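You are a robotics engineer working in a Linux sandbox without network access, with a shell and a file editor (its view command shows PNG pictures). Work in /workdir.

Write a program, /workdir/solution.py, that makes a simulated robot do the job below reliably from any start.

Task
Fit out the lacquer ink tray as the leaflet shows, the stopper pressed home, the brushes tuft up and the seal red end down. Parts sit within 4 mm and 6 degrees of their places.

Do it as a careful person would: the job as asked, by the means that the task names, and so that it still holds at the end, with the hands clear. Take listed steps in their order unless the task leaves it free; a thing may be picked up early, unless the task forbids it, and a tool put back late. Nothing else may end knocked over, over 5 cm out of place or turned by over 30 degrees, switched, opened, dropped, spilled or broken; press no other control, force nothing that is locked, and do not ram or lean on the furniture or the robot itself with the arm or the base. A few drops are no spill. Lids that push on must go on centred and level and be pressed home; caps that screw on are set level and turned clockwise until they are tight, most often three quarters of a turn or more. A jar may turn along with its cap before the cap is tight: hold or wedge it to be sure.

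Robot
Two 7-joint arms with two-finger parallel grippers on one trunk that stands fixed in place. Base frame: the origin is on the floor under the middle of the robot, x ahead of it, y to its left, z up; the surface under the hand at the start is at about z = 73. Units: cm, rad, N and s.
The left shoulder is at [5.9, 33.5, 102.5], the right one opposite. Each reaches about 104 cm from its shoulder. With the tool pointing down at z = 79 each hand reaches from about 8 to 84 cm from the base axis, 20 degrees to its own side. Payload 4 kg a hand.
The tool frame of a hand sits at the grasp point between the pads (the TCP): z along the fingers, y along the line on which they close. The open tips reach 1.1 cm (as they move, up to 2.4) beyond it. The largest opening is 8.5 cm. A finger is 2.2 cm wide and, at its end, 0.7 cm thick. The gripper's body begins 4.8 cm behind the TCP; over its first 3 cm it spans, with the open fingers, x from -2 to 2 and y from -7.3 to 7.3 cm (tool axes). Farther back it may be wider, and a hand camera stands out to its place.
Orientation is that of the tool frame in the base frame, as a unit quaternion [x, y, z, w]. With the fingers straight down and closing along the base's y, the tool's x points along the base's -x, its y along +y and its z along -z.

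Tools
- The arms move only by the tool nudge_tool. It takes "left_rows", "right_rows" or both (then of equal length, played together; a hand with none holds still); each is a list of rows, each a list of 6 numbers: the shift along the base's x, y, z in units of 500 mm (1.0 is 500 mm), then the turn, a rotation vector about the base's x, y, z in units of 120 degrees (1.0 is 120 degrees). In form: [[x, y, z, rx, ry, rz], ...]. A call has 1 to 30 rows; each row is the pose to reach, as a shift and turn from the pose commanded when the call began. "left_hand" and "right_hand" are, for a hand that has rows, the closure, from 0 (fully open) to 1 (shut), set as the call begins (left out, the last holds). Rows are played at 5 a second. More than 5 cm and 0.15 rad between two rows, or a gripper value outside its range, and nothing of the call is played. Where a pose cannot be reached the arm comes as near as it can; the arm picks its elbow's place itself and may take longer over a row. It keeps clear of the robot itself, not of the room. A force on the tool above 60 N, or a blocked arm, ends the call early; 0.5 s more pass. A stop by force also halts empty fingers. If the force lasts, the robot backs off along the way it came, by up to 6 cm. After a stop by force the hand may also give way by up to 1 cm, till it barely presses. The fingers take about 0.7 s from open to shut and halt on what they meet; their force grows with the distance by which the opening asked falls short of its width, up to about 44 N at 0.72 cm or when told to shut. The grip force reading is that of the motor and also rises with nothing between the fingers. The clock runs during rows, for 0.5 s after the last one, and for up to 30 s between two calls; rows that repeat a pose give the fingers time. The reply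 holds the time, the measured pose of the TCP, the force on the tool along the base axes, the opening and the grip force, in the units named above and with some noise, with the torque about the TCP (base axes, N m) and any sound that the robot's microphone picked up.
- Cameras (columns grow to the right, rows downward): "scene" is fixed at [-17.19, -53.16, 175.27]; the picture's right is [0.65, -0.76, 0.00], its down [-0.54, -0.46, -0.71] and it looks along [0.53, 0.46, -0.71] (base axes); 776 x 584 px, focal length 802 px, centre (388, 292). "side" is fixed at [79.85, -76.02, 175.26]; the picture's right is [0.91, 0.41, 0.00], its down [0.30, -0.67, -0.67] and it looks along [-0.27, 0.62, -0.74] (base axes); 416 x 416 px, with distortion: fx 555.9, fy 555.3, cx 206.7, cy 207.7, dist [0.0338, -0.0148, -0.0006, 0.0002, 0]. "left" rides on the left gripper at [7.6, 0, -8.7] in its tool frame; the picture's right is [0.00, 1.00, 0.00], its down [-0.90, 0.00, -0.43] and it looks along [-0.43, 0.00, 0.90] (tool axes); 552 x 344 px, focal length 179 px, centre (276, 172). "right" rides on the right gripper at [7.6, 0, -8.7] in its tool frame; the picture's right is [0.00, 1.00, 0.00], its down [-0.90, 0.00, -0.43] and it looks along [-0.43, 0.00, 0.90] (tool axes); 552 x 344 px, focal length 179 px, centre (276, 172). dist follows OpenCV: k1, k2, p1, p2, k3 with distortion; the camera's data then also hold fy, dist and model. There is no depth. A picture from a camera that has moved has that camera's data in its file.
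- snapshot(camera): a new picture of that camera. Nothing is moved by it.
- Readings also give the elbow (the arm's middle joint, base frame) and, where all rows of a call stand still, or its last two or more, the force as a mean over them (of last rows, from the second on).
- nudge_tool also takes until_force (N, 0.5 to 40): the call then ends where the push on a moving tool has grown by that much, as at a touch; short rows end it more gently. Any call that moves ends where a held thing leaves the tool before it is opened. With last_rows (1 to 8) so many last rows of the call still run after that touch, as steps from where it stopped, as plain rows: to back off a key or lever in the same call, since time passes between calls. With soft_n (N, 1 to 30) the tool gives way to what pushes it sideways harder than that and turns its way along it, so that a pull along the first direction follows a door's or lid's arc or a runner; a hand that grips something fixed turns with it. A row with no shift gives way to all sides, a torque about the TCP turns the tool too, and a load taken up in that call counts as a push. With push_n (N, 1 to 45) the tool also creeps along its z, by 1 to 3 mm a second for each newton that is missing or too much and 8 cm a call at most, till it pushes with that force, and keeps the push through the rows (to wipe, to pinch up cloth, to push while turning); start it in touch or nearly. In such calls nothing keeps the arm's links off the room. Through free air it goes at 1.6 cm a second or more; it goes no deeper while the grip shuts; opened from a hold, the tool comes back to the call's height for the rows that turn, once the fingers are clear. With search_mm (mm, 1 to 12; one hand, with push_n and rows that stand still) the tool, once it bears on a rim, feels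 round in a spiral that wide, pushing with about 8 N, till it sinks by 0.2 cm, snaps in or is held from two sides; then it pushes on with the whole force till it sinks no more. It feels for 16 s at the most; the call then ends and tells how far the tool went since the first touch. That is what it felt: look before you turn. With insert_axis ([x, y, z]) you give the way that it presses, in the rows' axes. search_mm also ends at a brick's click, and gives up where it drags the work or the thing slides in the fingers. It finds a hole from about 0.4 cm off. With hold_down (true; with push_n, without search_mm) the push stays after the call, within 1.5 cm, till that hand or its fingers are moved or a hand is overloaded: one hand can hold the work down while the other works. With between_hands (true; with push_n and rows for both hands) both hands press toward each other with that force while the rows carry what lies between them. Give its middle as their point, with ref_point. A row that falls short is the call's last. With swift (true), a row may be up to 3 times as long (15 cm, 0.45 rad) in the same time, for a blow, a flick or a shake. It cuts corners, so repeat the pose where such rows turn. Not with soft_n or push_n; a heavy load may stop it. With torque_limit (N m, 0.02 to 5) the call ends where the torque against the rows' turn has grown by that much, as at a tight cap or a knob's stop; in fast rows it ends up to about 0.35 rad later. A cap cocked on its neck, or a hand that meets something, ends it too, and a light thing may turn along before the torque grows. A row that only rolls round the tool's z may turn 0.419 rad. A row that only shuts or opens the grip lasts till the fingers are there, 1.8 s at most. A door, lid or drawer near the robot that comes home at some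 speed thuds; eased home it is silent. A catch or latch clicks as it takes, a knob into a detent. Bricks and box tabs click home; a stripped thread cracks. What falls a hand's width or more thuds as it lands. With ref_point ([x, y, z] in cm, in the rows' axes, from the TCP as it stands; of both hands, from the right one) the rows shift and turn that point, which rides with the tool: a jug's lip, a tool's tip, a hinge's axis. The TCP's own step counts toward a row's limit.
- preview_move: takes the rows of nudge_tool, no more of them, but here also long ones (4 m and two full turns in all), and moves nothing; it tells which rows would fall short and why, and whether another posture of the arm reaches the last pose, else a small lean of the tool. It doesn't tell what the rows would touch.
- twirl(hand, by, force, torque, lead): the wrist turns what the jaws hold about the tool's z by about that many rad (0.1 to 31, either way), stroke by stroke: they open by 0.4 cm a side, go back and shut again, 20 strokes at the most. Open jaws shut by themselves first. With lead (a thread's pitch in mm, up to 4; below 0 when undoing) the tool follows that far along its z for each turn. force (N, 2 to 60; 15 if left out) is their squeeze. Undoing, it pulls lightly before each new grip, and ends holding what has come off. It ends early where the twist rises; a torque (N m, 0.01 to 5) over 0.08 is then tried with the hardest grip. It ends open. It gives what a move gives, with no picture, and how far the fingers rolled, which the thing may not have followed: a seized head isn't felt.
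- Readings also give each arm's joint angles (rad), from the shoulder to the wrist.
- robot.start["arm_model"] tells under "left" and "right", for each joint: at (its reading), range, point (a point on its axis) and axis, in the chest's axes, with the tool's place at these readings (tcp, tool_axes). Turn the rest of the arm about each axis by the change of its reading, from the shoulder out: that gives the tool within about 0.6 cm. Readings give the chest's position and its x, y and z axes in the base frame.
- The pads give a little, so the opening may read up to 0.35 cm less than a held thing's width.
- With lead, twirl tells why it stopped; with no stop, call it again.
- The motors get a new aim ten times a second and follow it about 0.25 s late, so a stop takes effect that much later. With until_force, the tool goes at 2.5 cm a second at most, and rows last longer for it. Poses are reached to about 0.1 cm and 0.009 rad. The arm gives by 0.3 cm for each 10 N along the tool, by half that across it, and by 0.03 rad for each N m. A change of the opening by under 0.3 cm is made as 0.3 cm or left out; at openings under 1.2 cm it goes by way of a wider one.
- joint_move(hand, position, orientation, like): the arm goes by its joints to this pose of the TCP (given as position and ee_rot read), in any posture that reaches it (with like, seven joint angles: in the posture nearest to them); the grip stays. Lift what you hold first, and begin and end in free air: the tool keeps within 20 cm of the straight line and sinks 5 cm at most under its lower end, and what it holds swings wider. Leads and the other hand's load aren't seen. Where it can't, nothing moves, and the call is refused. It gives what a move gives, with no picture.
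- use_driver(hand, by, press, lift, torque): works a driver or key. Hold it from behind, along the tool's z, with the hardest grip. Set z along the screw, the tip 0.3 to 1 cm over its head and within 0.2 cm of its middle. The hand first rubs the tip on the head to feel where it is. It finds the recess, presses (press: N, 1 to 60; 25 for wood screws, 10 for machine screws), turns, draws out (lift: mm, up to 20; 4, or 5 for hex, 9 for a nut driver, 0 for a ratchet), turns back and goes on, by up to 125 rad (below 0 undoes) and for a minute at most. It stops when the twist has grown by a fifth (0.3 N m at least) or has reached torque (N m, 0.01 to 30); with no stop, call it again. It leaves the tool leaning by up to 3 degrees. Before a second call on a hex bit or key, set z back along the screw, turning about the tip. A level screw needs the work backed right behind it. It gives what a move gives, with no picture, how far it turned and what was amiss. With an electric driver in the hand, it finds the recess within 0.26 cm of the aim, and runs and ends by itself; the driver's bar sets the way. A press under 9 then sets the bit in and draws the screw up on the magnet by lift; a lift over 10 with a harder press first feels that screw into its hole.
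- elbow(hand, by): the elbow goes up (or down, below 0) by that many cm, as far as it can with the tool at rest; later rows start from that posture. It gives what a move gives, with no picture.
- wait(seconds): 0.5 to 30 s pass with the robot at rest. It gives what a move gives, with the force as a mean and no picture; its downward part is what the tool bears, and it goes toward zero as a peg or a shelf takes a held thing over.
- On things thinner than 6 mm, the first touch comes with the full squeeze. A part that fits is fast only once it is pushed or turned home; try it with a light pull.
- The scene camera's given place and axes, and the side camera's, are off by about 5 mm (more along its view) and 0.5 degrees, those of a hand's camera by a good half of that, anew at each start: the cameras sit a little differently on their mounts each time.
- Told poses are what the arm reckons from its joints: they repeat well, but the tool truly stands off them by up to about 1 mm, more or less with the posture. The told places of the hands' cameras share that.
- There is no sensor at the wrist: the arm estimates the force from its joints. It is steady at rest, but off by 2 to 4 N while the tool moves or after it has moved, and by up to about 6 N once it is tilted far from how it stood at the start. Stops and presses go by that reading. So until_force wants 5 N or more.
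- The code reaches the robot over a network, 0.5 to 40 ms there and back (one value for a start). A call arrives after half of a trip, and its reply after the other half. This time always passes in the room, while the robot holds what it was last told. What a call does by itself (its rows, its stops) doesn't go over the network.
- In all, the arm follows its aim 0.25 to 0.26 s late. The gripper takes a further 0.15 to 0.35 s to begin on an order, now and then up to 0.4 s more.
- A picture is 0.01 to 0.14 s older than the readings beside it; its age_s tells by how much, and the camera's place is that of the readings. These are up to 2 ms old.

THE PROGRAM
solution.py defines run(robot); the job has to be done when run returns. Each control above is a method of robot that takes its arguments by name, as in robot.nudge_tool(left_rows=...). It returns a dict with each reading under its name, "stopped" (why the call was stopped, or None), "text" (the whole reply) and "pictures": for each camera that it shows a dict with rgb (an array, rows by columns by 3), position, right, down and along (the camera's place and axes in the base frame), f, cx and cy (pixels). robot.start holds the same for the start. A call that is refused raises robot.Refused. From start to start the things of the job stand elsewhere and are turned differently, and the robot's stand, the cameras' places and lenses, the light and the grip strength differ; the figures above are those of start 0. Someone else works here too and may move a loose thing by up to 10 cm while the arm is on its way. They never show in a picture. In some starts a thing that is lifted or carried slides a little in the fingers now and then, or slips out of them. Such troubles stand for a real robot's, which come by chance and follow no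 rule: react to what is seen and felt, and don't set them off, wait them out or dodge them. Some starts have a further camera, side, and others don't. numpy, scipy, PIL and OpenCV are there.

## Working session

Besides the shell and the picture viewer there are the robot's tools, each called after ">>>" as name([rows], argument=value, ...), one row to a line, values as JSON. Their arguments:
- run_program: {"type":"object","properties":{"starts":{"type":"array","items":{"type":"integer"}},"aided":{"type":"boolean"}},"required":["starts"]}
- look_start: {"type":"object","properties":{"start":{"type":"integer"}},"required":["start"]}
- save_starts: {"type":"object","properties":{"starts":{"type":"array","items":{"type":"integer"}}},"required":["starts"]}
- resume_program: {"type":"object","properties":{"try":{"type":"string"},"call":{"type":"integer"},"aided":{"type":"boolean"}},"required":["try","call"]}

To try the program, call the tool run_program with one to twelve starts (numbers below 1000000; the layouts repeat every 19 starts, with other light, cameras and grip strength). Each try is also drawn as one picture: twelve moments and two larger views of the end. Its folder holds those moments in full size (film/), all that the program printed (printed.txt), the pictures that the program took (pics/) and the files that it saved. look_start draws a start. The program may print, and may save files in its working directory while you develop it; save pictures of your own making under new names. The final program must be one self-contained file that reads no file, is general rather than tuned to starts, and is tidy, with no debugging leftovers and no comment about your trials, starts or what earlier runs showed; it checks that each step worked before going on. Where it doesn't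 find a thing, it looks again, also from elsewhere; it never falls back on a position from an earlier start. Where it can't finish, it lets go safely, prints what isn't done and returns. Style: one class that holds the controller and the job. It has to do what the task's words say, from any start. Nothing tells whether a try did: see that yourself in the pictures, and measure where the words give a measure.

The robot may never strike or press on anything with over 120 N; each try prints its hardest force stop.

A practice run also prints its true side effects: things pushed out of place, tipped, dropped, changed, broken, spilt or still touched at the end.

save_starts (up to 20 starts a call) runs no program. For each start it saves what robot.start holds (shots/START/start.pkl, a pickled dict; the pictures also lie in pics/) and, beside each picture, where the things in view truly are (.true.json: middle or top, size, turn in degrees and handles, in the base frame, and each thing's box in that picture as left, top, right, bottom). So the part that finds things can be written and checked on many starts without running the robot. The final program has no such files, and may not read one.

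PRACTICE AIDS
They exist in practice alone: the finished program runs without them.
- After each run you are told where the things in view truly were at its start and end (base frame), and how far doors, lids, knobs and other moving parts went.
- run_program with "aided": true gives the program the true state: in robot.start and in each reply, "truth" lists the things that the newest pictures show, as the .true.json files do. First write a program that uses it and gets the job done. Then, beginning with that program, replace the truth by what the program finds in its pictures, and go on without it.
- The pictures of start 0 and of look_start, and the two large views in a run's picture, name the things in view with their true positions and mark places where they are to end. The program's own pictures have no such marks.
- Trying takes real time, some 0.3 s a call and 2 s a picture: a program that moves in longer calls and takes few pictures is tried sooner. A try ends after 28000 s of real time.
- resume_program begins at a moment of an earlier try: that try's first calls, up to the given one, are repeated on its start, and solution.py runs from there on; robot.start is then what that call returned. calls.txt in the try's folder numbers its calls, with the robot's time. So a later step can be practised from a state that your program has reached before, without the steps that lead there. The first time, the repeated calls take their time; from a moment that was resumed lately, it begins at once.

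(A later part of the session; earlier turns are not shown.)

```bash
cd /workdir && cat src/d_finder.py src/e_planner.py
```

```text
def likelihood(features, material):
    """The logarithm of how well each colour fits the material."""
    mean, spread = np.split(np.array(COLOURS[material]), 2)
    red, yellow = unit(mean[1:])
    whiten = np.array([[1, 0, 0], [0, red, yellow], [0, -yellow, red]]) / spread[:, None]
    scores = cv2.transform(features, np.c_[whiten, -whiten @ mean] / 2)
    return -3.5 * cv2.log(cv2.transform(scores * scores, np.ones((1, 4)))) - np.float32(np.log(spread.prod()))


def lighting(view, expected, usual):
    """The colour that the light gives the board at each pixel, told from the bare board and table nearby."""
    means = np.float32([colour[:3] for colour in COLOURS.values()])
    colours = view.colours[::4, ::4] - means[expected[::2, ::2]] + means[1]
    field = np.broadcast_to(np.float32(usual), colours.shape)
    for tolerance, reach in ((2.0, 40), (1.0, 9)):
        misfit = (((colours - field) / (0.4, 0.04, 0.05) / tolerance) ** 2).sum(2, keepdims=True)
        weight = np.float32(np.isin(expected[::2, ::2, None], (1, 2)) / (1 + misfit) ** 2)
        sums = cv2.GaussianBlur(np.dstack([weight * (colours - field), weight]), (0, 0), reach)
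        field = field + sums[..., :3] / (sums[..., 3:] + 0.04)
    return cv2.resize(field, view.shape[::-1])


def sight_of(view, layers, model, board_colour):
    """What a view tells about a model, given the rendered layers of everything else.

    It has the depth that covers each pixel, the same with the borders of other things covered too, and for
    each of the model's materials how much better it explains each pixel than what is expected there.
    """
    depths = np.stack([depth for depth, _ in layers])
    expected = np.take_along_axis(np.stack([material for _, material in layers]), depths.argmin(0)[None], 0)[0]
    cover = cv2.erode(depths.min(0), np.ones((3, 3))) + 0.3
    cover[[0, -1]] = cover[:, [0, -1]] = 0
    borders = cv2.morphologyEx(expected, cv2.MORPH_GRADIENT, np.ones((3, 3))) > 0
    paper, table = (np.uint8(expected == MATERIALS.index(material)) for material in ("paper", "table"))
    borders |= cv2.dilate(paper, np.ones((7, 7))) & cv2.dilate(table, np.ones((7, 7))) > 0
    if view.features is None:
        view.features = view.colours - lighting(view, expected, board_colour) + np.float32(COLOURS["board"][:3])
        view.best = np.max([likelihood(view.features, material) for material in MATERIALS], 0)
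    background, regions, evidence = view.best - 2, {}, {}
    for index in np.unique(expected):
        region = cv2.resize(np.uint8(expected == index), view.shape[::-1], interpolation=cv2.INTER_NEAREST)
        region = regions[MATERIALS[index]] = cv2.dilate(region, np.ones((3, 3))) > 0
        known = likelihood(view.features[region][None], MATERIALS[index])[0] if index else view.best[region] - 0.5
        background[region] = np.maximum(background[region], known)
    for index in np.unique(model.faces.materials):
        evidence[index] = np.clip(likelihood(view.features, MATERIALS[index]) - background, -2, 2)
        for material in set(regions).intersection(LOOK_ALIKES.get(MATERIALS[index], ())):
            evidence[index][regions[material]] = np.minimum(evidence[index][regions[material]], 0.4)
    return SimpleNamespace(view=view, cover=cover, edge_cover=np.where(borders, 0, cover), evidence=evidence,
                           expected=expected)


def exposed(model, pose, eye):
    """Which of the model's face points can be seen from this place."""
    eye = carry(inverse(pose), eye)
    rays = model.faces.points - eye
    shown = (rays * model.faces.normals).sum(1) < 0
    if len(model.solids) > 1:
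        shown[shown] = np.min([strike(solid, eye, rays[shown])[0] for solid in model.solids], 0) > 0.995
    return shown


def witness(sight, model, pose):
    """The face and edge points that a view can tell about, for poses near this one."""
    eye = sight.view.pose[:3, 3]
    faces, edges = exposed(model, pose, eye), outline(model, pose, eye)
    distance = np.linalg.norm(carry(pose, model.middle) - eye)
    return SimpleNamespace(sight=sight, distance=distance, weight=20 / max(distance, 12),
                           points=model.faces.points[faces], normals=model.faces.normals[faces],
                           materials=model.faces.materials[faces], area=model.faces.area,
                           edges=model.edges.points[edges], along=model.edges.along[edges],
                           lengths=model.edges.length[edges])


def bearings(eyes, points, directions):
    """How far each point is from each eye, and the cosine between its direction and the way there."""
    ranges = np.sqrt((eyes ** 2).sum(1)[:, None] - 2 * eyes @ points.T + (points ** 2).sum(1))
    return ranges, (eyes @ directions.T - (points * directions).sum(1)) / ranges


def support(witnesses, poses):
    """For each pose: the colour evidence and its area, and the length of edges found and looked for.

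    Areas and lengths count as large as they appear, so a pose gains nothing by filling the same pixels otherwise.
    """
    totals = np.zeros((4, len(poses)))
    for each in witnesses:
        view, cover = each.sight.view, each.sight.cover
        eyes = carry(inverse(poses), view.pose[:3, 3])
        if len(each.points):
            pixels, depths = project(view, each.points, poses)
            ranges, cosines = bearings(eyes, each.points, each.normals)
            area = each.weight * each.area * (each.distance / ranges) ** 2 * np.maximum(cosines, 0)
            area *= unhidden(cover, pixels, depths)
            for index in np.unique(each.materials):
                pick = each.materials == index
                totals[0] += (sample(each.sight.evidence[index], pixels[:, pick]) * area[:, pick]).sum(1)
            totals[1] += area.sum(1)
        if len(each.edges):
            pixels, depths = project(view, each.edges, poses)
            run = project(view, each.edges + 0.03 * each.along, poses)[0] - pixels
            tensor, (x, y) = sample(view.tensor, pixels), np.moveaxis(unit(run), -1, 0)
            across = tensor[..., 0] * y * y + tensor[..., 1] * x * x - 2 * tensor[..., 2] * x * y
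            along = tensor[..., 0] + tensor[..., 1] - across
            ranges, cosines = bearings(eyes, each.edges, each.along)
            length = each.weight * each.lengths * each.distance / ranges * np.sqrt(1.0001 - cosines ** 2)
            length *= unhidden(each.sight.edge_cover, pixels, depths)
            totals[2] += (length * across / (across + 3 * along + EDGE_CONTRAST ** 2)).sum(1)
            totals[3] += length.sum(1)
    return totals


def merit(totals):
    return totals[0] + 1.5 * (totals[2] - 0.2 * totals[3])


def judge(sights, model, pose):
    return support([witness(sight, model, pose) for sight in sights], pose[None])[:, 0]


def quality(totals):
    """How well colours and edges bear a pose out, from about 0 for not at all to 1."""
    return (totals[0] / 2 + totals[2]) / (totals[1] + totals[3] + 1)


def legibility(sight, sign, pose):
    """How well a view shows a mark at this pose: up to 1 where it does, and below 0 where it should but doesn't."""
    def fine(values):
        return unit((values - cv2.GaussianBlur(values, (0, 0), 3.5)).ravel())

    view, matches = sight.view, []
    for x, y in itertools.product(np.linspace(-0.12, 0.12, 5), repeat=2):
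        pixels, depths = project(view, sign.points, pose @ shift(x, y))
        if unhidden(sight.cover, pixels, depths).mean() < 0.9 or angle(view.pose[:3, 3] - pose[:3, 3], pose[:3, 2]) > 72:
            return 0.0
        matches.append(fine(sample(view.colours, pixels) @ sign.colour) @ fine(sign.pattern))
    return max(matches) - 0.25


def clearest(sights, model, pose, count):
    """The sights that show most of the model."""
    def shown(sight):
        pixels, depths = project(sight.view, model.edges.points, pose)
        return (unhidden(sight.cover, pixels, depths) / depths).sum()

    return sorted(sights, key=shown, reverse=True)[:count]


def rested(model, poses, floors):
    """The poses raised or lowered until they bear on what is under them."""
    points = carry(poses, np.vstack([model.edges.points[::2], model.faces.points[::3]]))
    poses = poses.copy()
    poses[:, 2, 3] += np.clip(0, -headroom(floors[0], points), -headroom(floors[1], points))
    return poses


def leeway(model, distance):
    """The shifts and turns (rad) that each move the model by about this distance."""
    arms = np.hypot(np.roll(model.size, 1), np.roll(model.size, 2)) / 2
    return np.r_[[distance] * 3, np.minimum(1.3 * distance / arms, 0.5 * distance)]


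def polish(sights, model, pose, spread, floors=None, level=False, rounds=9):
    """Climbs to the pose that suits the pictures best, by ever narrower random trials; if level, without tilting."""
    random, root, middle = np.random.default_rng(0), np.diag(spread), shift(*model.middle)
    for count in range(rounds):
        if count % 3 == 0:
            witnesses = [witness(sight, model, pose) for sight in sights]
        steps = random.standard_normal((90, 6)) @ root.T
        steps[0] = 0
        if level:
            steps[:, 3:] = np.outer(steps[:, 3:] @ pose[2, :3], pose[2, :3])
        trials = pose @ middle @ rigid(steps) @ inverse(middle)
        if floors is not None:
            trials = rested(model, trials, floors)
            steps[:, :3] = (inverse(pose @ middle) @ trials @ middle)[:, :3, 3]
        elite = steps[np.argsort(-merit(support(witnesses, trials)))[:14]]
        root = np.linalg.cholesky(0.7 * elite.T @ elite / len(elite) + 0.12 * root @ root.T)
        pose = pose @ middle @ rigid(elite.mean(0)) @ inverse(middle)
    return pose


def settle(sights, model, pose, reach, floors):
    """Fits a pose that is known to within the reach, level on its support unless the pictures speak against that."""
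    free = polish(sights, model, pose, leeway(model, reach), floors)
    level = max((polish(sights, model, levelled(model, each), leeway(model, reach), floors, True, 6) for each in (pose, free)),
                key=lambda each: merit(judge(sights, model, each)))
    gaps = [headroom(floor, carry(level, model.edges.points)) for floor in floors]
    level = align(sights, model, shift(z=-min(gaps, key=abs)) @ level, springs([0.3, 0.3, 0.03, 0.1, 0.1, 4]), (3, 2, 2))
    free = align(sights, model, free, springs([0.2] * 3 + [3] * 3), (3, 2, 2))
    tilted, even = (judge(sights, model, each) for each in (free, level))
    margin = (0.12 if gaps[0] - gaps[1] < 0.1 else 0.03) * (tilted[1] + tilted[3]) + len(sights)
    return free if merit(tilted) > merit(even) + margin else level


def apart(model, one, other):
    """How far the model's outside moves from one pose to the other."""
    return max(clearance(carry(inverse(b) @ a, model.corners), model.solids).max() for a, b in ((one, other), (other, one)))


def laid(model, attitude):
    """The attitude moved so that the model lies on the origin."""
    return shift(*-carry(attitude, model.middle)[:2], -carry(attitude, model.corners)[:, 2].min()) @ attitude


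def chart(sights, material, points):
    """How strongly the views speak for the material at each of these points."""
    total, weight = 0.0, 1.0
    for sight in sights:
        pixels, depths = project(sight.view, points)
        share = unhidden(sight.cover, pixels, depths - 1) * 20 / np.maximum(depths, 12)
        total, weight = total + share * sample(sight.evidence[material], pixels), weight + share
    return np.float32(total / weight)


def seeds(sights, model, attitudes, ground, area, count):
    """The likeliest places for a part that lies on the ground in one of these attitudes."""
    pitch = 0.4
    grid = np.stack(np.meshgrid(*(np.arange(low, high, pitch) for low, high in area), [0.0], indexing="ij"), -1)[:, :, 0]
    grid[..., 2] = heights(ground, grid)
    charts, scores, width = {}, [], int(2 * model.size.min() / pitch) + 4 | 1
    for attitude in attitudes:
        points = carry(attitude, model.faces.points - 0.1 * model.faces.normals)
        weights = np.clip(model.faces.normals @ attitude[2, :3] + 0.25, 0, 1)
        keys = np.c_[np.round(points[:, 2] / 1.2).astype(int), model.faces.materials]
        reach, total = int(np.abs(points[:, :2]).max() / pitch) + 1, 0
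        for level, index in np.unique(keys[weights > 0], axis=0):
            if (level, index) not in charts:
                charts[level, index] = chart(sights, index, grid + (0, 0, 1.2 * level))
            kernel, pick = np.zeros((2 * reach + 1,) * 2, np.float32), (keys == (level, index)).all(1)
            np.add.at(kernel, tuple(np.round(points[pick, :2] / pitch).astype(int).T + reach), weights[pick])
            total = total + cv2.filter2D(charts[level, index], -1, kernel, borderType=cv2.BORDER_CONSTANT)
        scores.append(total - 0.7 * cv2.morphologyEx(total, cv2.MORPH_OPEN, np.ones((width, width))))
    chosen, best, peaks = np.argmax(scores, 0), np.max(scores, 0), []
    best[abs(grid[..., 2] - TABLE_HEIGHT) > 10] = -np.inf
    for _ in range(count):
        peak = np.unravel_index(best.argmax(), best.shape)
        peaks.append(shift(*grid[peak]) @ attitudes[chosen[peak]])
        near = abs(carry(inverse(peaks[-1]), grid) - model.middle) < model.size / 2 + 1.0
        best[near.all(-1)] = -np.inf
    return peaks


def levelled(model, pose):
    """The pose turned about the model's middle into the nearest attitude in which it can lie."""
    ups = np.array([(attitude @ twin)[2, :3] for attitude in model.attitudes for twin in (np.eye(4), *model.twins)])
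    if len(model.symmetries) > 4:
        bearing = np.degrees(np.arctan2(pose[2, 1], pose[2, 0]))
        ups = carry(turn("z", bearing), np.c_[np.hypot(ups[:, 0], ups[:, 1]), 0 * ups[:, 2], ups[:, 2]])
    else:
        ups = carry(model.symmetries, ups).reshape(-1, 3)
    up = pose[:3, :3] @ ups[(ups @ pose[2, :3]).argmax()]
    lean = unit(np.cross(up, (0, 0, 1))) * np.arccos(min(up[2], 1.0))
    return stepped(pose, np.r_[0, 0, 0, lean], carry(pose, model.middle))


def squared(model, pose):
    """The pose of a round model spun about its axis so that its y is level; other poses stay as they are."""
    if len(model.symmetries) <= 4:
        return pose
    if pose[2, 2] > 0.999:
        return pose @ turn("z", -np.degrees(np.arctan2(pose[1, 0], pose[0, 0])))
    return pose @ turn("z", np.degrees(np.arctan2(pose[2, 1], pose[2, 0])))


def calibrate(sights, model, guess):
    """The pose of a level thing and the error of a camera's mount that best explain that camera's views."""
    stiffness = np.zeros((12, 12))
    stiffness[:6, :6], stiffness[6:, 6:] = springs([3, 3, 0.03, 0.01, 0.01, 3]), springs([0.3] * 6)
    scale, matrices, offsets = np.sqrt(springs([0.06, 0.06, 0.06, 0.3, 0.3, 0.12])), [], []
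    for sight in sights:
        seen = polish([sight], model, guess, np.array([0.5, 0.5, 0.3, 0.01, 0.01, 0.01]))
        seen = align([sight], model, seen, springs([0.5] * 3 + [1.0] * 3), (3, 2, 2))
        axes, arm = sight.view.pose[:3, :3], guess[:3, 3] - sight.view.pose[:3, 3]
        matrices.append(scale @ np.c_[np.eye(6), -np.block([[axes, np.cross(axes.T, arm).T], [0 * axes, axes]])])
        offsets.append(scale @ difference(guess, seen))
    step = robust_step(np.vstack(matrices), np.concatenate(offsets), 1.0, stiffness, np.zeros(12), 6.0)
    return stepped(guess, step[:6]), rigid(step[6:])


# ----------------------------------------------------------------------------------- planning

MAX_LEAN, FULL_GAP = 65.0, 8.52
ROW_UNITS = np.repeat([50.0, np.radians(120)], 3)


@functools.lru_cache(maxsize=None)
def gripper_points(gap):
    """Points on the pads' ends, on the whole fingers, and on the body of the gripper."""
    solids = gripper_solids(gap)
    pads = np.vstack([solid.corners for solid in solids[:2]])
    fingers = [solid.corners for solid in solids[:8]] + [edge_points([solid], 0.5).points for solid in solids[:6]]
    fingers += [edge_points([solid], 0.9).points for solid in solids[6:8]]
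    body = [solid.corners for solid in solids[8:]] + [face_points(solids[6:], 1.3).points]
    body = np.vstack(body)
    return np.float32(pads[pads[:, 2] > 0]), np.float32(np.vstack(fingers)), np.float32(body[body[:, 2] < -4.7])


def grasps_of(part, pinch):
    """Poses of the tool in the part's frame, by direction and by place, and how insecure each hold is."""
    low, high = np.array([(pinch.xs[k], 0.0, pinch.zs[k]) for k in (0, 1)])
    xs, zs = (np.linspace(a - 1.05, b + 1.05, 2 * round((b - a + 2.1) / 0.3) + 1) if b - a < 4
              else np.linspace(a, b, 17) for a, b in (pinch.xs, pinch.zs))
    places = np.array([(x, 0.0, z) for x in xs for z in zs])
    flips = (0, 180) if len(part.symmetries) % 2 else (0,)
    turns = np.array([turn("y", pitch) @ turn("z", flip) for pitch in range(0, 360, 15) for flip in flips])
    tools = rigid(np.c_[places, 0 * places]) @ turns[:, None] @ shift(z=1.1 - fingertip(pinch.width))
    contacts = np.clip(places, low, high)
    x, _, z = np.moveaxis((contacts - places) @ turns[:, :3, :3], -1, 0)
    bite = np.min([1.1 - abs(x), 1.1 - z, (1.8 - abs(x) - z) / np.sqrt(2)], 0)
    cost = 0.6 / np.maximum(bite, 0.1) ** 2 + part.heft * np.linalg.norm(carry(pinch.frame, contacts) - part.balance, axis=1)
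    pad = tools[..., 2, :] @ np.c_[gripper_solids(pinch.width)[0].corners, np.ones(12)].T
    cost[(bite < 0.35) | (pad.min(-1) < pinch.span[0]) | (pad.max(-1) > pinch.span[1])] = np.inf
    return pinch.frame @ tools, cost


def site_of(relief, solids):
    """The reliefs, with their margins, that the gripper must clear where these solids lie."""
    whole = relief_of(solids, relief)
    return SimpleNamespace(shut=widened(relief, 0.1), open=widened(whole, 0.1), body=widened(whole, 0.7),
                           near=widened(relief, 0.5), far=widened(relief, 1.5))


def fit_at(site, tools, width, allowance):
    """For each pose of the tool at a site: how cramped it is, the best opening, and how far it must stay up."""
    tools, options = np.float32(tools), []
    shut = carry(tools, gripper_points(width)[1])
    for slack, cost in ((1.6, 0.0), (0.7, 0.6)):
        gap = float(np.clip(width + slack, 1.4, FULL_GAP))
        fingers, body = (carry(tools, points) for points in gripper_points(gap)[1:])
        drop = np.max([0.12 - headroom(site.shut, shut), 0.12 - headroom(site.open, fingers),
                       0.6 - headroom(site.body, body), np.zeros(len(tools))], 0)
        cost += (0.8 * (headroom(site.near, fingers) + drop < 0) + 0.8 * (headroom(site.far, body) + drop < 1.2)
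                 + 0.5 * (drop > 0) + 2.5 * drop)
        options.append([np.where(drop > allowance, np.inf, cost), np.full(len(tools), gap), drop])
    return np.where(options[0][0] <= options[1][0], *options)


def cheapest(own, ends, examine, limit):
    """The row of least cost and its best column at each end, or None if it costs more than the limit.

    The tables of the ends hold lower bounds; examine(end, rows, columns) gives what is still to be added.
    """
    checked = [np.zeros(table.shape, bool) for table in ends]
    for batch in itertools.count(20, 10):
        totals = own + sum(table.min(1) for table in ends)
        rows = np.argsort(totals)[:batch]
        rows = rows[totals[rows] < limit]
        if not len(rows):
            return None
        columns = [table[rows].argmin(1) for table in ends]
        fresh = [~marks[rows, picks] for marks, picks in zip(checked, columns)]
        if not any(flags[0] for flags in fresh):
            return totals[rows[0]], rows[0], [picks[0] for picks in columns]
        for end, flags in enumerate(fresh):
            if flags.any():
                index = rows[flags], columns[end][flags]
                ends[end][index] += examine(end, *index)
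                checked[end][index] = True


def straight(start, end):
    """Closely spaced poses from one to another."""
    return stepped(start, np.linspace(0, 1, 400)[:, None] * difference(start, end))


def sweeps(start, end, home):
    """The ways from one pose to another, each with how much of a detour it is.

    They turn either way round: as the tool leans, or upright in between, or also drawn toward a home place.
    """
    shares = np.linspace(0, 1, 400)[:, None]
    relative = Rotation.from_matrix(end[:3, :3] @ start[:3, :3].T)
    yaw = 2 * np.arctan2(*relative.as_quat(canonical=True)[2:])
    swing = (Rotation.from_rotvec([0, 0, -yaw]) * relative).as_rotvec()
    shifts, bulge = shares * (end - start)[:3, 3], np.clip(4 * np.minimum(shares, 1 - shares), 0, 1)
    for total in (yaw, yaw - np.copysign(2 * np.pi, yaw)):
        turns = Rotation.from_rotvec(shares * (0, 0, total)) * Rotation.from_rotvec(shares * swing)
        axes = turns.apply(start[:3, 2])
        righting = unit(np.cross(axes, (0, 0, -1))) * np.arccos(np.clip(-axes[:, 2:], -1, 1))
        for righted, drawn in ((0, 0.0), (0, 0.4), (1, 0.0), (1, 0.4)):
            steps = np.c_[shifts + drawn * bulge * (home - start[:3, 3] - shifts) * (1, 1, 0),
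                          (Rotation.from_rotvec(righted * bulge * righting) * turns).as_rotvec()]
            yield stepped(start, steps), righted, drawn + 0.05 * abs(total)


def paced(poses, pace):
    """Rows along closely spaced poses, at most the pace apart, and closer at both ends."""
    turns = Rotation.from_matrix(poses[:, :3, :3])
    lengths = np.maximum(np.linalg.norm(np.diff(poses[:, :3, 3], axis=0), axis=1) / pace,
                         (turns[1:] * turns[:-1].inv()).magnitude() / 0.12).cumsum()
    middles = np.arange(int(lengths[-1] + 3) if lengths[-1] > 0.5 else 1) + 0.5
    marks = np.minimum(np.minimum(middles, middles[::-1]) / 2, 1).cumsum()
    return list(poses[1:][np.searchsorted(lengths, lengths[-1] * marks[:-1] / marks[-1])]) + [poses[-1]]
```

```bash
cd /workdir && sed -n 1,345p src/f_job.py
```

```text
# ------------------------------------------------------------------------------------- the job

STEPS = ["short divider", "long divider", "inkstone", "rest", "pot", "dropper", "lid", "stopper", "ink stick",
         "stand", "bamboo brush", "black brush", "red brush", "seal"]
PRESSES = {"lid": 25.0, "stopper": 45.0}
FOUND, SEEN, HOST_SEEN = 0.5, 0.35, 0.25
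HOVER, LOOK_GAP = 3.0, 5.0
PROBES = [(0.0, 0.0), (0.001, 0.0), (0.1, 0.0), (-0.1, 0.0), (0.0, 0.1), (0.0, -0.1), (0.2, 0.0), (-0.2, 0.0),
          (0.1, 0.1), (-0.1, -0.1), (0.1, -0.1), (-0.1, 0.1)]


class InkTrayJob:
    """Drives the robot, keeps track of where everything is, and works through the leaflet.

    A step that goes wrong raises RuntimeError; the hand then lets go safely and the step begins anew.
    """

    def __init__(self, robot):
        self.robot, self.reading = robot, robot.start
        self.parts = kit()
        self.cameras = {hand: inverse(self.tool(hand)) @ view_of(robot.start["pictures"][hand]).pose for hand in SIDE}
        self.board_colours = {hand: np.array(BOARD_COLOUR) for hand in SIDE}
        self.views, self.survey_views, self.count = [], [], 0
        self.poses, self.since, self.missing, self.done = {}, {}, set(), []
        self.board, self.fixed = None, [box((-50.0, 150.0), (-100.0, 100.0), (0.0, TABLE_HEIGHT + BOARD), "board")]
        self.ground = self.base = relief_of(self.fixed)
        self.hand, self.held, self.width, self.grasp, self.hold = "right", None, None, None, None

    # ---- moving

    def tool(self, hand=None):
        hand = hand or self.hand
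        pose = shift(*self.reading[f"{hand}_position"])
        pose[:3, :3] = Rotation.from_quat(self.reading[f"{hand}_ee_rot"]).as_matrix()
        return pose

    def gap(self):
        return self.reading[f"{self.hand}_finger_gap"]

    def command(self, control, **arguments):
        """Calls a control of the robot and makes sure that a held part is still there."""
        try:
            self.reading = getattr(self.robot, control)(**arguments)
        except self.robot.Refused as refusal:
            raise RuntimeError(f"the robot refused a move: {refusal}") from refusal
        if self.held:
            self.poses[self.held] = self.tool() @ self.hold
            if self.gap() < self.width - 0.35 or "left the tool" in (self.reading["stopped"] or ""):
                self.missing.add(self.held)
                self.held = None
                raise RuntimeError("it slipped from the fingers")

    def play(self, poses, gap=None, **options):
        """Takes the working hand through these poses. Returns whether something stopped it."""
        if gap is not None:
            options[f"{self.hand}_hand"] = float(np.clip(1 - gap / FULL_GAP, 0, 1))
        origin = self.tool()
        while len(poses):
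            steps = np.array([difference(origin, pose) for pose in poses[:30]])
            count = int(np.cumprod(np.linalg.norm(steps[:, 3:], axis=1) < 2.8).sum())
            self.command("nudge_tool", **{f"{self.hand}_rows": (steps[:count] / ROW_UNITS).tolist()}, **options)
            if self.reading["stopped"]:
                return True
            origin, poses = poses[count - 1], poses[count:]
        return False

    def glide(self, goal, pace=1.5, **options):
        """Moves the tool straight to a pose. Returns whether something stopped it."""
        return self.play(paced(straight(self.tool(), goal), pace), **options)

    def trim(self, goal, slack=0.03):
        """Moves the tool to a nearby pose, to within the slack if the arm can."""
        for _ in range(4):
            if (abs(difference(self.tool(), goal)) < slack * np.array([1.0, 1.0, 2.5, 0.2, 0.2, 0.12])).all():
                break
            self.glide(goal)

    def grip(self, gap):
        self.play([self.tool()] * 2, gap)

    def travel(self, goal, gap=None):
        """Brings the tool to a pose: straight up, across above all things, and straight down."""
        start, joints = self.tool(), np.array(self.reading[f"{self.hand}_joint angles"])
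        routes, relief = [], widened(self.relief(), 1.2)
        for poses, righted, detour in sweeps(start, goal, np.array([45.0, 20.0 * SIDE[self.hand], 0.0])):
            poses[:, 2, 3] = self.safe_heights(relief, poses, max(self.gap(), gap or 0))
            angles, cost = postures(self.hand, poses[np.r_[0:400:14, -1]])
            smooth = abs(np.diff(angles, axis=0)).max() < 0.9 and abs(angles[0, 6] - joints[6]) < 2.0
            routes.append((cost[1:-1].max() + detour + righted * (3.0 if self.held else 0.3) if smooth else np.inf, poses))
        cost, poses = min(routes, key=lambda route: route[0])
        pace = 3.5 if self.held else 4.5
        if start[2, 3] < poses[0, 2, 3] - 0.3:
            self.glide(poses[0], pace)
        if cost < np.inf:
            rows = paced(poses, pace)
            if goal[2, 3] < poses[-1, 2, 3] - 0.3:
                rows += [poses[-1], *paced(straight(poses[-1], goal), 2.5)]
            if self.play(rows[:-1] + [goal], gap):
                self.glide(shift(z=3.0) @ self.tool())
        if not self.reached(goal):
            self.swing_to(goal, gap)

    def swing_to(self, goal, gap):
        """Goes to a pose by the arm's joints, as high as the arm reaches, where rows do not lead there."""
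        def raised(pose):
            poses = stepped(pose, np.arange(max(104.0 - pose[2, 3], 0.0), -1.0, -1.0)[:, None] * (0, 0, 1, 0, 0, 0))
            return poses[np.isfinite(postures(self.hand, poses)[1]).argmax()]

        self.glide(raised(self.tool()), 3.5)
        self.command("joint_move", hand=self.hand, position=raised(goal)[:3, 3].tolist(),
                     orientation=Rotation.from_matrix(goal[:3, :3]).as_quat().tolist(),
                     like=postures(self.hand, goal)[0].tolist())
        if self.glide(goal, 2.5, gap=gap) or not self.reached(goal):
            raise RuntimeError("the arm does not get there")

    def reached(self, goal):
        return (abs(difference(self.tool(), goal)) < np.repeat([0.5, 0.04], 3)).all()

    def safe_heights(self, relief, poses, gap):
        """The heights at which the tool and its load can pass through these poses: rising early, sinking late."""
        points = np.vstack(gripper_points(round(gap, 1))[1:])
        if self.held:
            points = np.vstack([points, carry(self.hold, self.parts[self.held].edges.points[::3])])
        some = np.r_[0:len(poses):6, len(poses) - 1]
        needed = poses[some, 2, 3] - headroom(relief, carry(np.float32(poses[some]), points)) + 1.2
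        way = np.r_[0, np.linalg.norm(np.diff(poses[:, :2, 3], axis=0), axis=1).cumsum()]
        ramps = needed - 0.6 * np.maximum(abs(way[:, None] - way[some]) - 6.0, 0)
        return np.maximum(ramps.max(1), poses[:, 2, 3])

    def use(self, hand):
        """Makes this hand the working one, with the other out of its way."""
        if hand != self.hand:
            self.park()
            self.hand = hand

    def park(self):
        self.visit(upright(38.0, 45.0 * SIDE[self.hand], 102.0), spread=180)

    def visit(self, goal, gap=None, spread=30):
        """Travels to a pose, turned by up to the spread or leaning forward where that suits the arm."""
        turns = np.array([(yaw, lean) for yaw in range(-spread, spread + 1, 10) for lean in (0, 10, 20, 30)])
        goals = np.array([stepped(goal, difference(np.eye(4), turn("y", -lean) @ turn("z", yaw))) for yaw, lean in turns])
        self.travel(goals[(self.discomfort(self.hand, goals) + ((turns / (spread, 30)) ** 2).sum(1) / 2).argmin()], gap)

    def discomfort(self, hand, tools):
        """How awkward each pose of the tool is for this arm, coming from where it stands."""
        lean = np.degrees(np.arccos(np.clip(-tools[..., 2, 2], -1, 1)))
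        wrists = tools[..., :3, 3] - WRIST * tools[..., :3, 2]
        usable = ((lean < MAX_LEAN) & (np.minimum(tools[..., 1, 3] * SIDE[hand], wrists[..., 1] * SIDE[hand]) > -22)
                  & (np.hypot(wrists[..., 0], wrists[..., 1]) > 26))
        result = np.full(lean.shape, np.inf)
        if usable.any():
            angles, cost = postures(hand, tools[usable])
            travel = 0.1 * abs(angles[:, 6] - self.reading[f"{hand}_joint angles"][6]) + 0.4 * (hand != self.hand)
            result[usable] = cost + travel + 0.5 * (lean[usable] / 45) ** 2
        return result

    # ---- knowing what is where

    def look(self):
        """Takes a picture with the working hand's camera."""
        view = view_of(self.robot.snapshot(camera=self.hand)["pictures"][self.hand])
        view.hand, view.gap, view.tool, view.number = self.hand, self.gap(), self.tool(), self.count
        view.pose = view.tool @ self.cameras[self.hand]
        self.count += 1
        if self.held:
            self.poses[self.held], self.since[self.held] = view.tool @ self.hold, view.number
        else:
            self.views = self.views[-9:] + [view]
        return view

    def lay_board(self, pose):
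        """Notes the board's pose, and the heights of all that is fixed."""
        self.board, self.fixed = pose, placed(pose, ground_solids() + fixture_solids())
        self.ground = relief_of(self.fixed + placed(pose, [CLUTTER]))
        self.base = relief_of(placed(pose, ground_solids() + [RACK_BASE]))

    def put(self, name, pose):
        """Notes a thing's pose; what is seated in it goes along."""
        for other in self.done:
            if self.parts[other].host == name:
                self.put(other, pose @ inverse(self.poses[name]) @ self.poses[other])
        self.poses[name] = pose

    def relief(self, without=None):
        return relief_of([solid for name, pose in self.poses.items() if name not in (without, self.held)
                          for solid in placed(pose, self.parts[name].solids)], self.ground)

    def floors(self, name):
        """The lowest and the highest surface on which the thing might lie."""
        if name == "tray":
            return self.base, self.base
        fixtures = [] if "brush" in name else self.fixed
        low = relief_of(fixtures + placed(self.poses["tray"], self.parts["tray"].solids[:1]), self.base)
        return widened(low, -0.3), widened(self.relief(without=name), 0.2)

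    def sights(self, name, views):
        """What these views tell about one thing, with all others drawn where they are known to be."""
        sights = []
        for view in views:
            scene = {"gripper": (view.tool, gripper_solids(view.gap)[:9]), len(self.fixed): (np.eye(4), self.fixed)}
            scene.update({other: (pose, self.parts[other].solids) for other, pose in self.poses.items()
                          if other != name and other not in self.missing and self.since[other] <= view.number})
            for key, (pose, solids) in scene.items():
                relative = inverse(view.pose) @ pose
                if key not in view.layers or not np.allclose(view.layers[key][0], relative, atol=(0.003, 0.003, 0.003, 0.08)):
                    view.layers[key] = relative, render(view, placed(pose, solids))
            sights.append(sight_of(view, [view.layers[key][1] for key in scene], self.parts[name],
                                   self.board_colours[view.hand]))
        return sights

    def recent(self, name):
        """The views taken since the thing last moved, the newest last."""
        views = {view.number: view for view in self.survey_views + self.views}
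        return [views[number] for number in sorted(views) if number >= self.since.get(name, 0)]

    def find(self, name, views, area, count=10):
        """Searches an area in these views for a thing. Returns its likeliest pose and how well that fits."""
        part, sights, floors = self.parts[name], self.sights(name, views), self.floors(name)
        trials = []
        for attitude in part.attitudes:
            spin = len(part.symmetries) > 4 and attitude[2, 2] > 0.9
            yaws = [0] if spin else np.arange(0, 360, 6 if part.size.max() > 12 else 12)
            yaws = np.arange(-132, -45, 6) if name == "tray" else yaws
            trials += seeds(sights, part, [turn("z", yaw) @ laid(part, attitude) for yaw in yaws], floors[0], area,
                            count // 2 if trials else count)

        def promise(pose):
            totals = judge(clearest(sights, part, pose, 4), part, pose)
            usual = abs(abs(pose[2, 2]) - abs(part.attitudes[0][2, 2])) < 0.1
            level = np.allclose(levelled(part, pose), pose, atol=0.01)
            return merit(totals) / (totals[1] + totals[3] + 20) ** 0.75 * (0.7 + 0.15 * usual + 0.15 * level)

        trials = [polish(clearest(sights, part, pose, 2), part, pose, leeway(part, 0.7), floors, True, 3) for pose in trials]
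        best = max((settle(clearest(sights, part, pose, 4), part, pose, 0.4, floors)
                    for pose in sorted(trials, key=promise)[-4:]), key=promise)
        return best, quality(judge(clearest(sights, part, best, 4), part, best))

    def overlook(self, hand):
        """Looks down on this hand's half of the board from four places."""
        self.use(hand)
        views = []
        for u, v in ((28, 0), (28, 15), (12, 15), (10, 0)):
            self.visit(self.board @ upright(-SIDE[hand] * u, v, 24.0, 90), FULL_GAP)
            views.append(self.look())
        return views

    def find_tray(self):
        """Finds the tray from where the hands stand, or else from further places."""
        views = []
        for self.hand in SIDE:
            views.append(self.look())
        for x, y in ((45, -12), (65, -5), (55, -30), (None, None)):
            pose, fit = self.find("tray", views, ((25, 85), (-35, 35)))
            if fit > SEEN:
                self.poses["tray"], self.since["tray"] = flat(pose, TABLE_HEIGHT + BOARD), 0
                return self.lay_board(self.poses["tray"])
            if x is not None:
                self.use("left")
                self.park()
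                self.use("right")
                self.visit(upright(x, y, 102.0))
                views.append(self.look())
        raise RuntimeError("the tray is not to be seen")

    def correct_camera(self, views):
        """Learns the working camera's colours and true place from these and some closer views of the tray."""
        side, own = SIDE[self.hand], list(views)
        sights = self.sights("tray", views)
        self.board_colours[self.hand] = np.median(
            np.vstack([sight.view.colours[::2, ::2][sight.expected == 1] for sight in sights]), 0)
        for u, v, height, yaw, lean in ((0, 3, 11, 0, 0), (0, -2, 10, 0, 25), (3, 0, 11, 90, 0), (0, -3, 12, 170, 0)):
            self.visit(self.board @ upright(-side * u, v, height, 90 + side * yaw, lean))
            own.append(self.look())
        for view in own:
            view.features = None
        pose, mount = calibrate(self.sights("tray", own[-5:]), self.parts["tray"], self.poses["tray"])
        self.cameras[self.hand] = self.cameras[self.hand] @ mount
        for view in own:
            view.pose = view.tool @ self.cameras[self.hand]
        self.poses["tray"] = pose
        self.survey_views += views + own[-1:]

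    def survey(self):
        """Finds the tray, corrects both cameras on it, and finds all the parts."""
        self.find_tray()
        for hand in SIDE:
            self.correct_camera(self.overlook(hand))
        self.lay_board(self.poses["tray"])
        for name in list(self.parts)[1:]:
            self.poses[name], fit = self.find(name, self.survey_views, self.around(self.board @ shift(2.5, 4.0), 22, 38))
            self.since[name] = 0
            if fit < HOST_SEEN:
                self.missing.add(name)

    @staticmethod
    def around(pose, depth, width):
        return (pose[0, 3] - depth, pose[0, 3] + depth), (pose[1, 3] - width, pose[1, 3] + width)

    def peek(self, name, distance=None, earlier=()):
        """Looks at a thing from a side that tells much about it, and differs from the earlier views."""
        part, relief = self.parts[name], self.relief(without=name)
        target, aspects = carry(self.poses[name], part.middle), self.poses[name][:3, :3] @ part.aspects.T
        options = [(yaw, rise, lean, stretch) for yaw in range(0, 360, 15) for rise in (25, 40, 55, 70)
                   for lean in (0, 20, 40) if -30 < 65 - rise - lean < 16 for stretch in (1.0, 1.25, 1.6, 2.0, 2.6)]
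        tools = np.array([upright(0, 0, 0, yaw, lean) for yaw, _, lean, _ in options])
        ways = np.array([-(turn("z", yaw) @ turn("y", rise))[:3, 0] for yaw, rise, _, _ in options])
        stretches = np.array(options)[:, 3]
        eyes = ways * stretches[:, None] * (distance or max(9.0, 0.75 * part.size.max()))
        tools[:, :3, 3] = target + eyes - carry(tools, self.cameras["left"][:3, 3])
        cost = 3 * np.log(stretches) - (4 * ways[:, 2] if distance else 3 * (ways @ aspects).max(1))
        local = carry(inverse(tools @ self.cameras["left"]) @ self.poses[name], part.edges.points[::7])
        cost += 8 * ((abs(local[..., :2] / local[..., 2:] - (0.0, -0.3)) > (1.3, 0.6)).any(-1)).mean(-1)
        cost += sum(2 * np.maximum(ways @ unit(view.pose[:3, 3] - target), 0) ** 6 for view in earlier)
        cost += 4 * (headroom(widened(relief, 0.3), target + np.linspace(0.1, 1, 30)[:, None] * eyes[:, None]) < 0)
        points = carry(np.float32(tools), np.vstack(gripper_points(LOOK_GAP)[1:]))
        cost[headroom(widened(self.relief(), 1.5), points) < (6.0 if distance else 1.5)] = np.inf
        costs = np.array([cost + self.discomfort(hand, tools) for hand in SIDE])
        if costs.min() == np.inf:
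            raise RuntimeError("no camera gets near it")
        hand, index = np.unravel_index(costs.argmin(), costs.shape)
        self.use(list(SIDE)[hand])
        self.travel(tools[index], LOOK_GAP)
        return self.look()

    def nearest(self, name, count):
        """The sights of the newest view and of the nearest other ones that were taken since a thing last moved."""
        *older, newest = self.recent(name)
        middle = carry(self.poses[name], self.parts[name].middle)
        older = [view for view in older if angle(middle - view.pose[:3, 3], view.pose[:3, 2]) < 42]
        older.sort(key=lambda view: np.linalg.norm(middle - view.pose[:3, 3]))
        return self.sights(name, [newest, *older[:count - 1]])

    def track(self, name, *rivals):
        """Fits a thing anew with the newest view. Returns whether that still shows it at or near its place."""
        part, pose, floors, sights = self.parts[name], self.poses[name], self.floors(name), self.nearest(name, 3)
        guesses = [pose, *rivals]
        if part.size.max() < 3.0:
            spot = shift(*carry(pose, part.middle)[:2], pose[2, 3])
            guesses += [spot @ turn("z", yaw) @ laid(part, part.attitudes[0]) for yaw in range(0, 360, 45)]
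        guesses = [polish(sights, part, each, leeway(part, 0.3), floors, True, 4) for each in guesses]
        pose = settle(sights, part, max(guesses, key=lambda each: merit(judge(sights, part, each))), 0.3, floors)
        seen = settle(sights[:1], part, pose, 0.5, floors)
```

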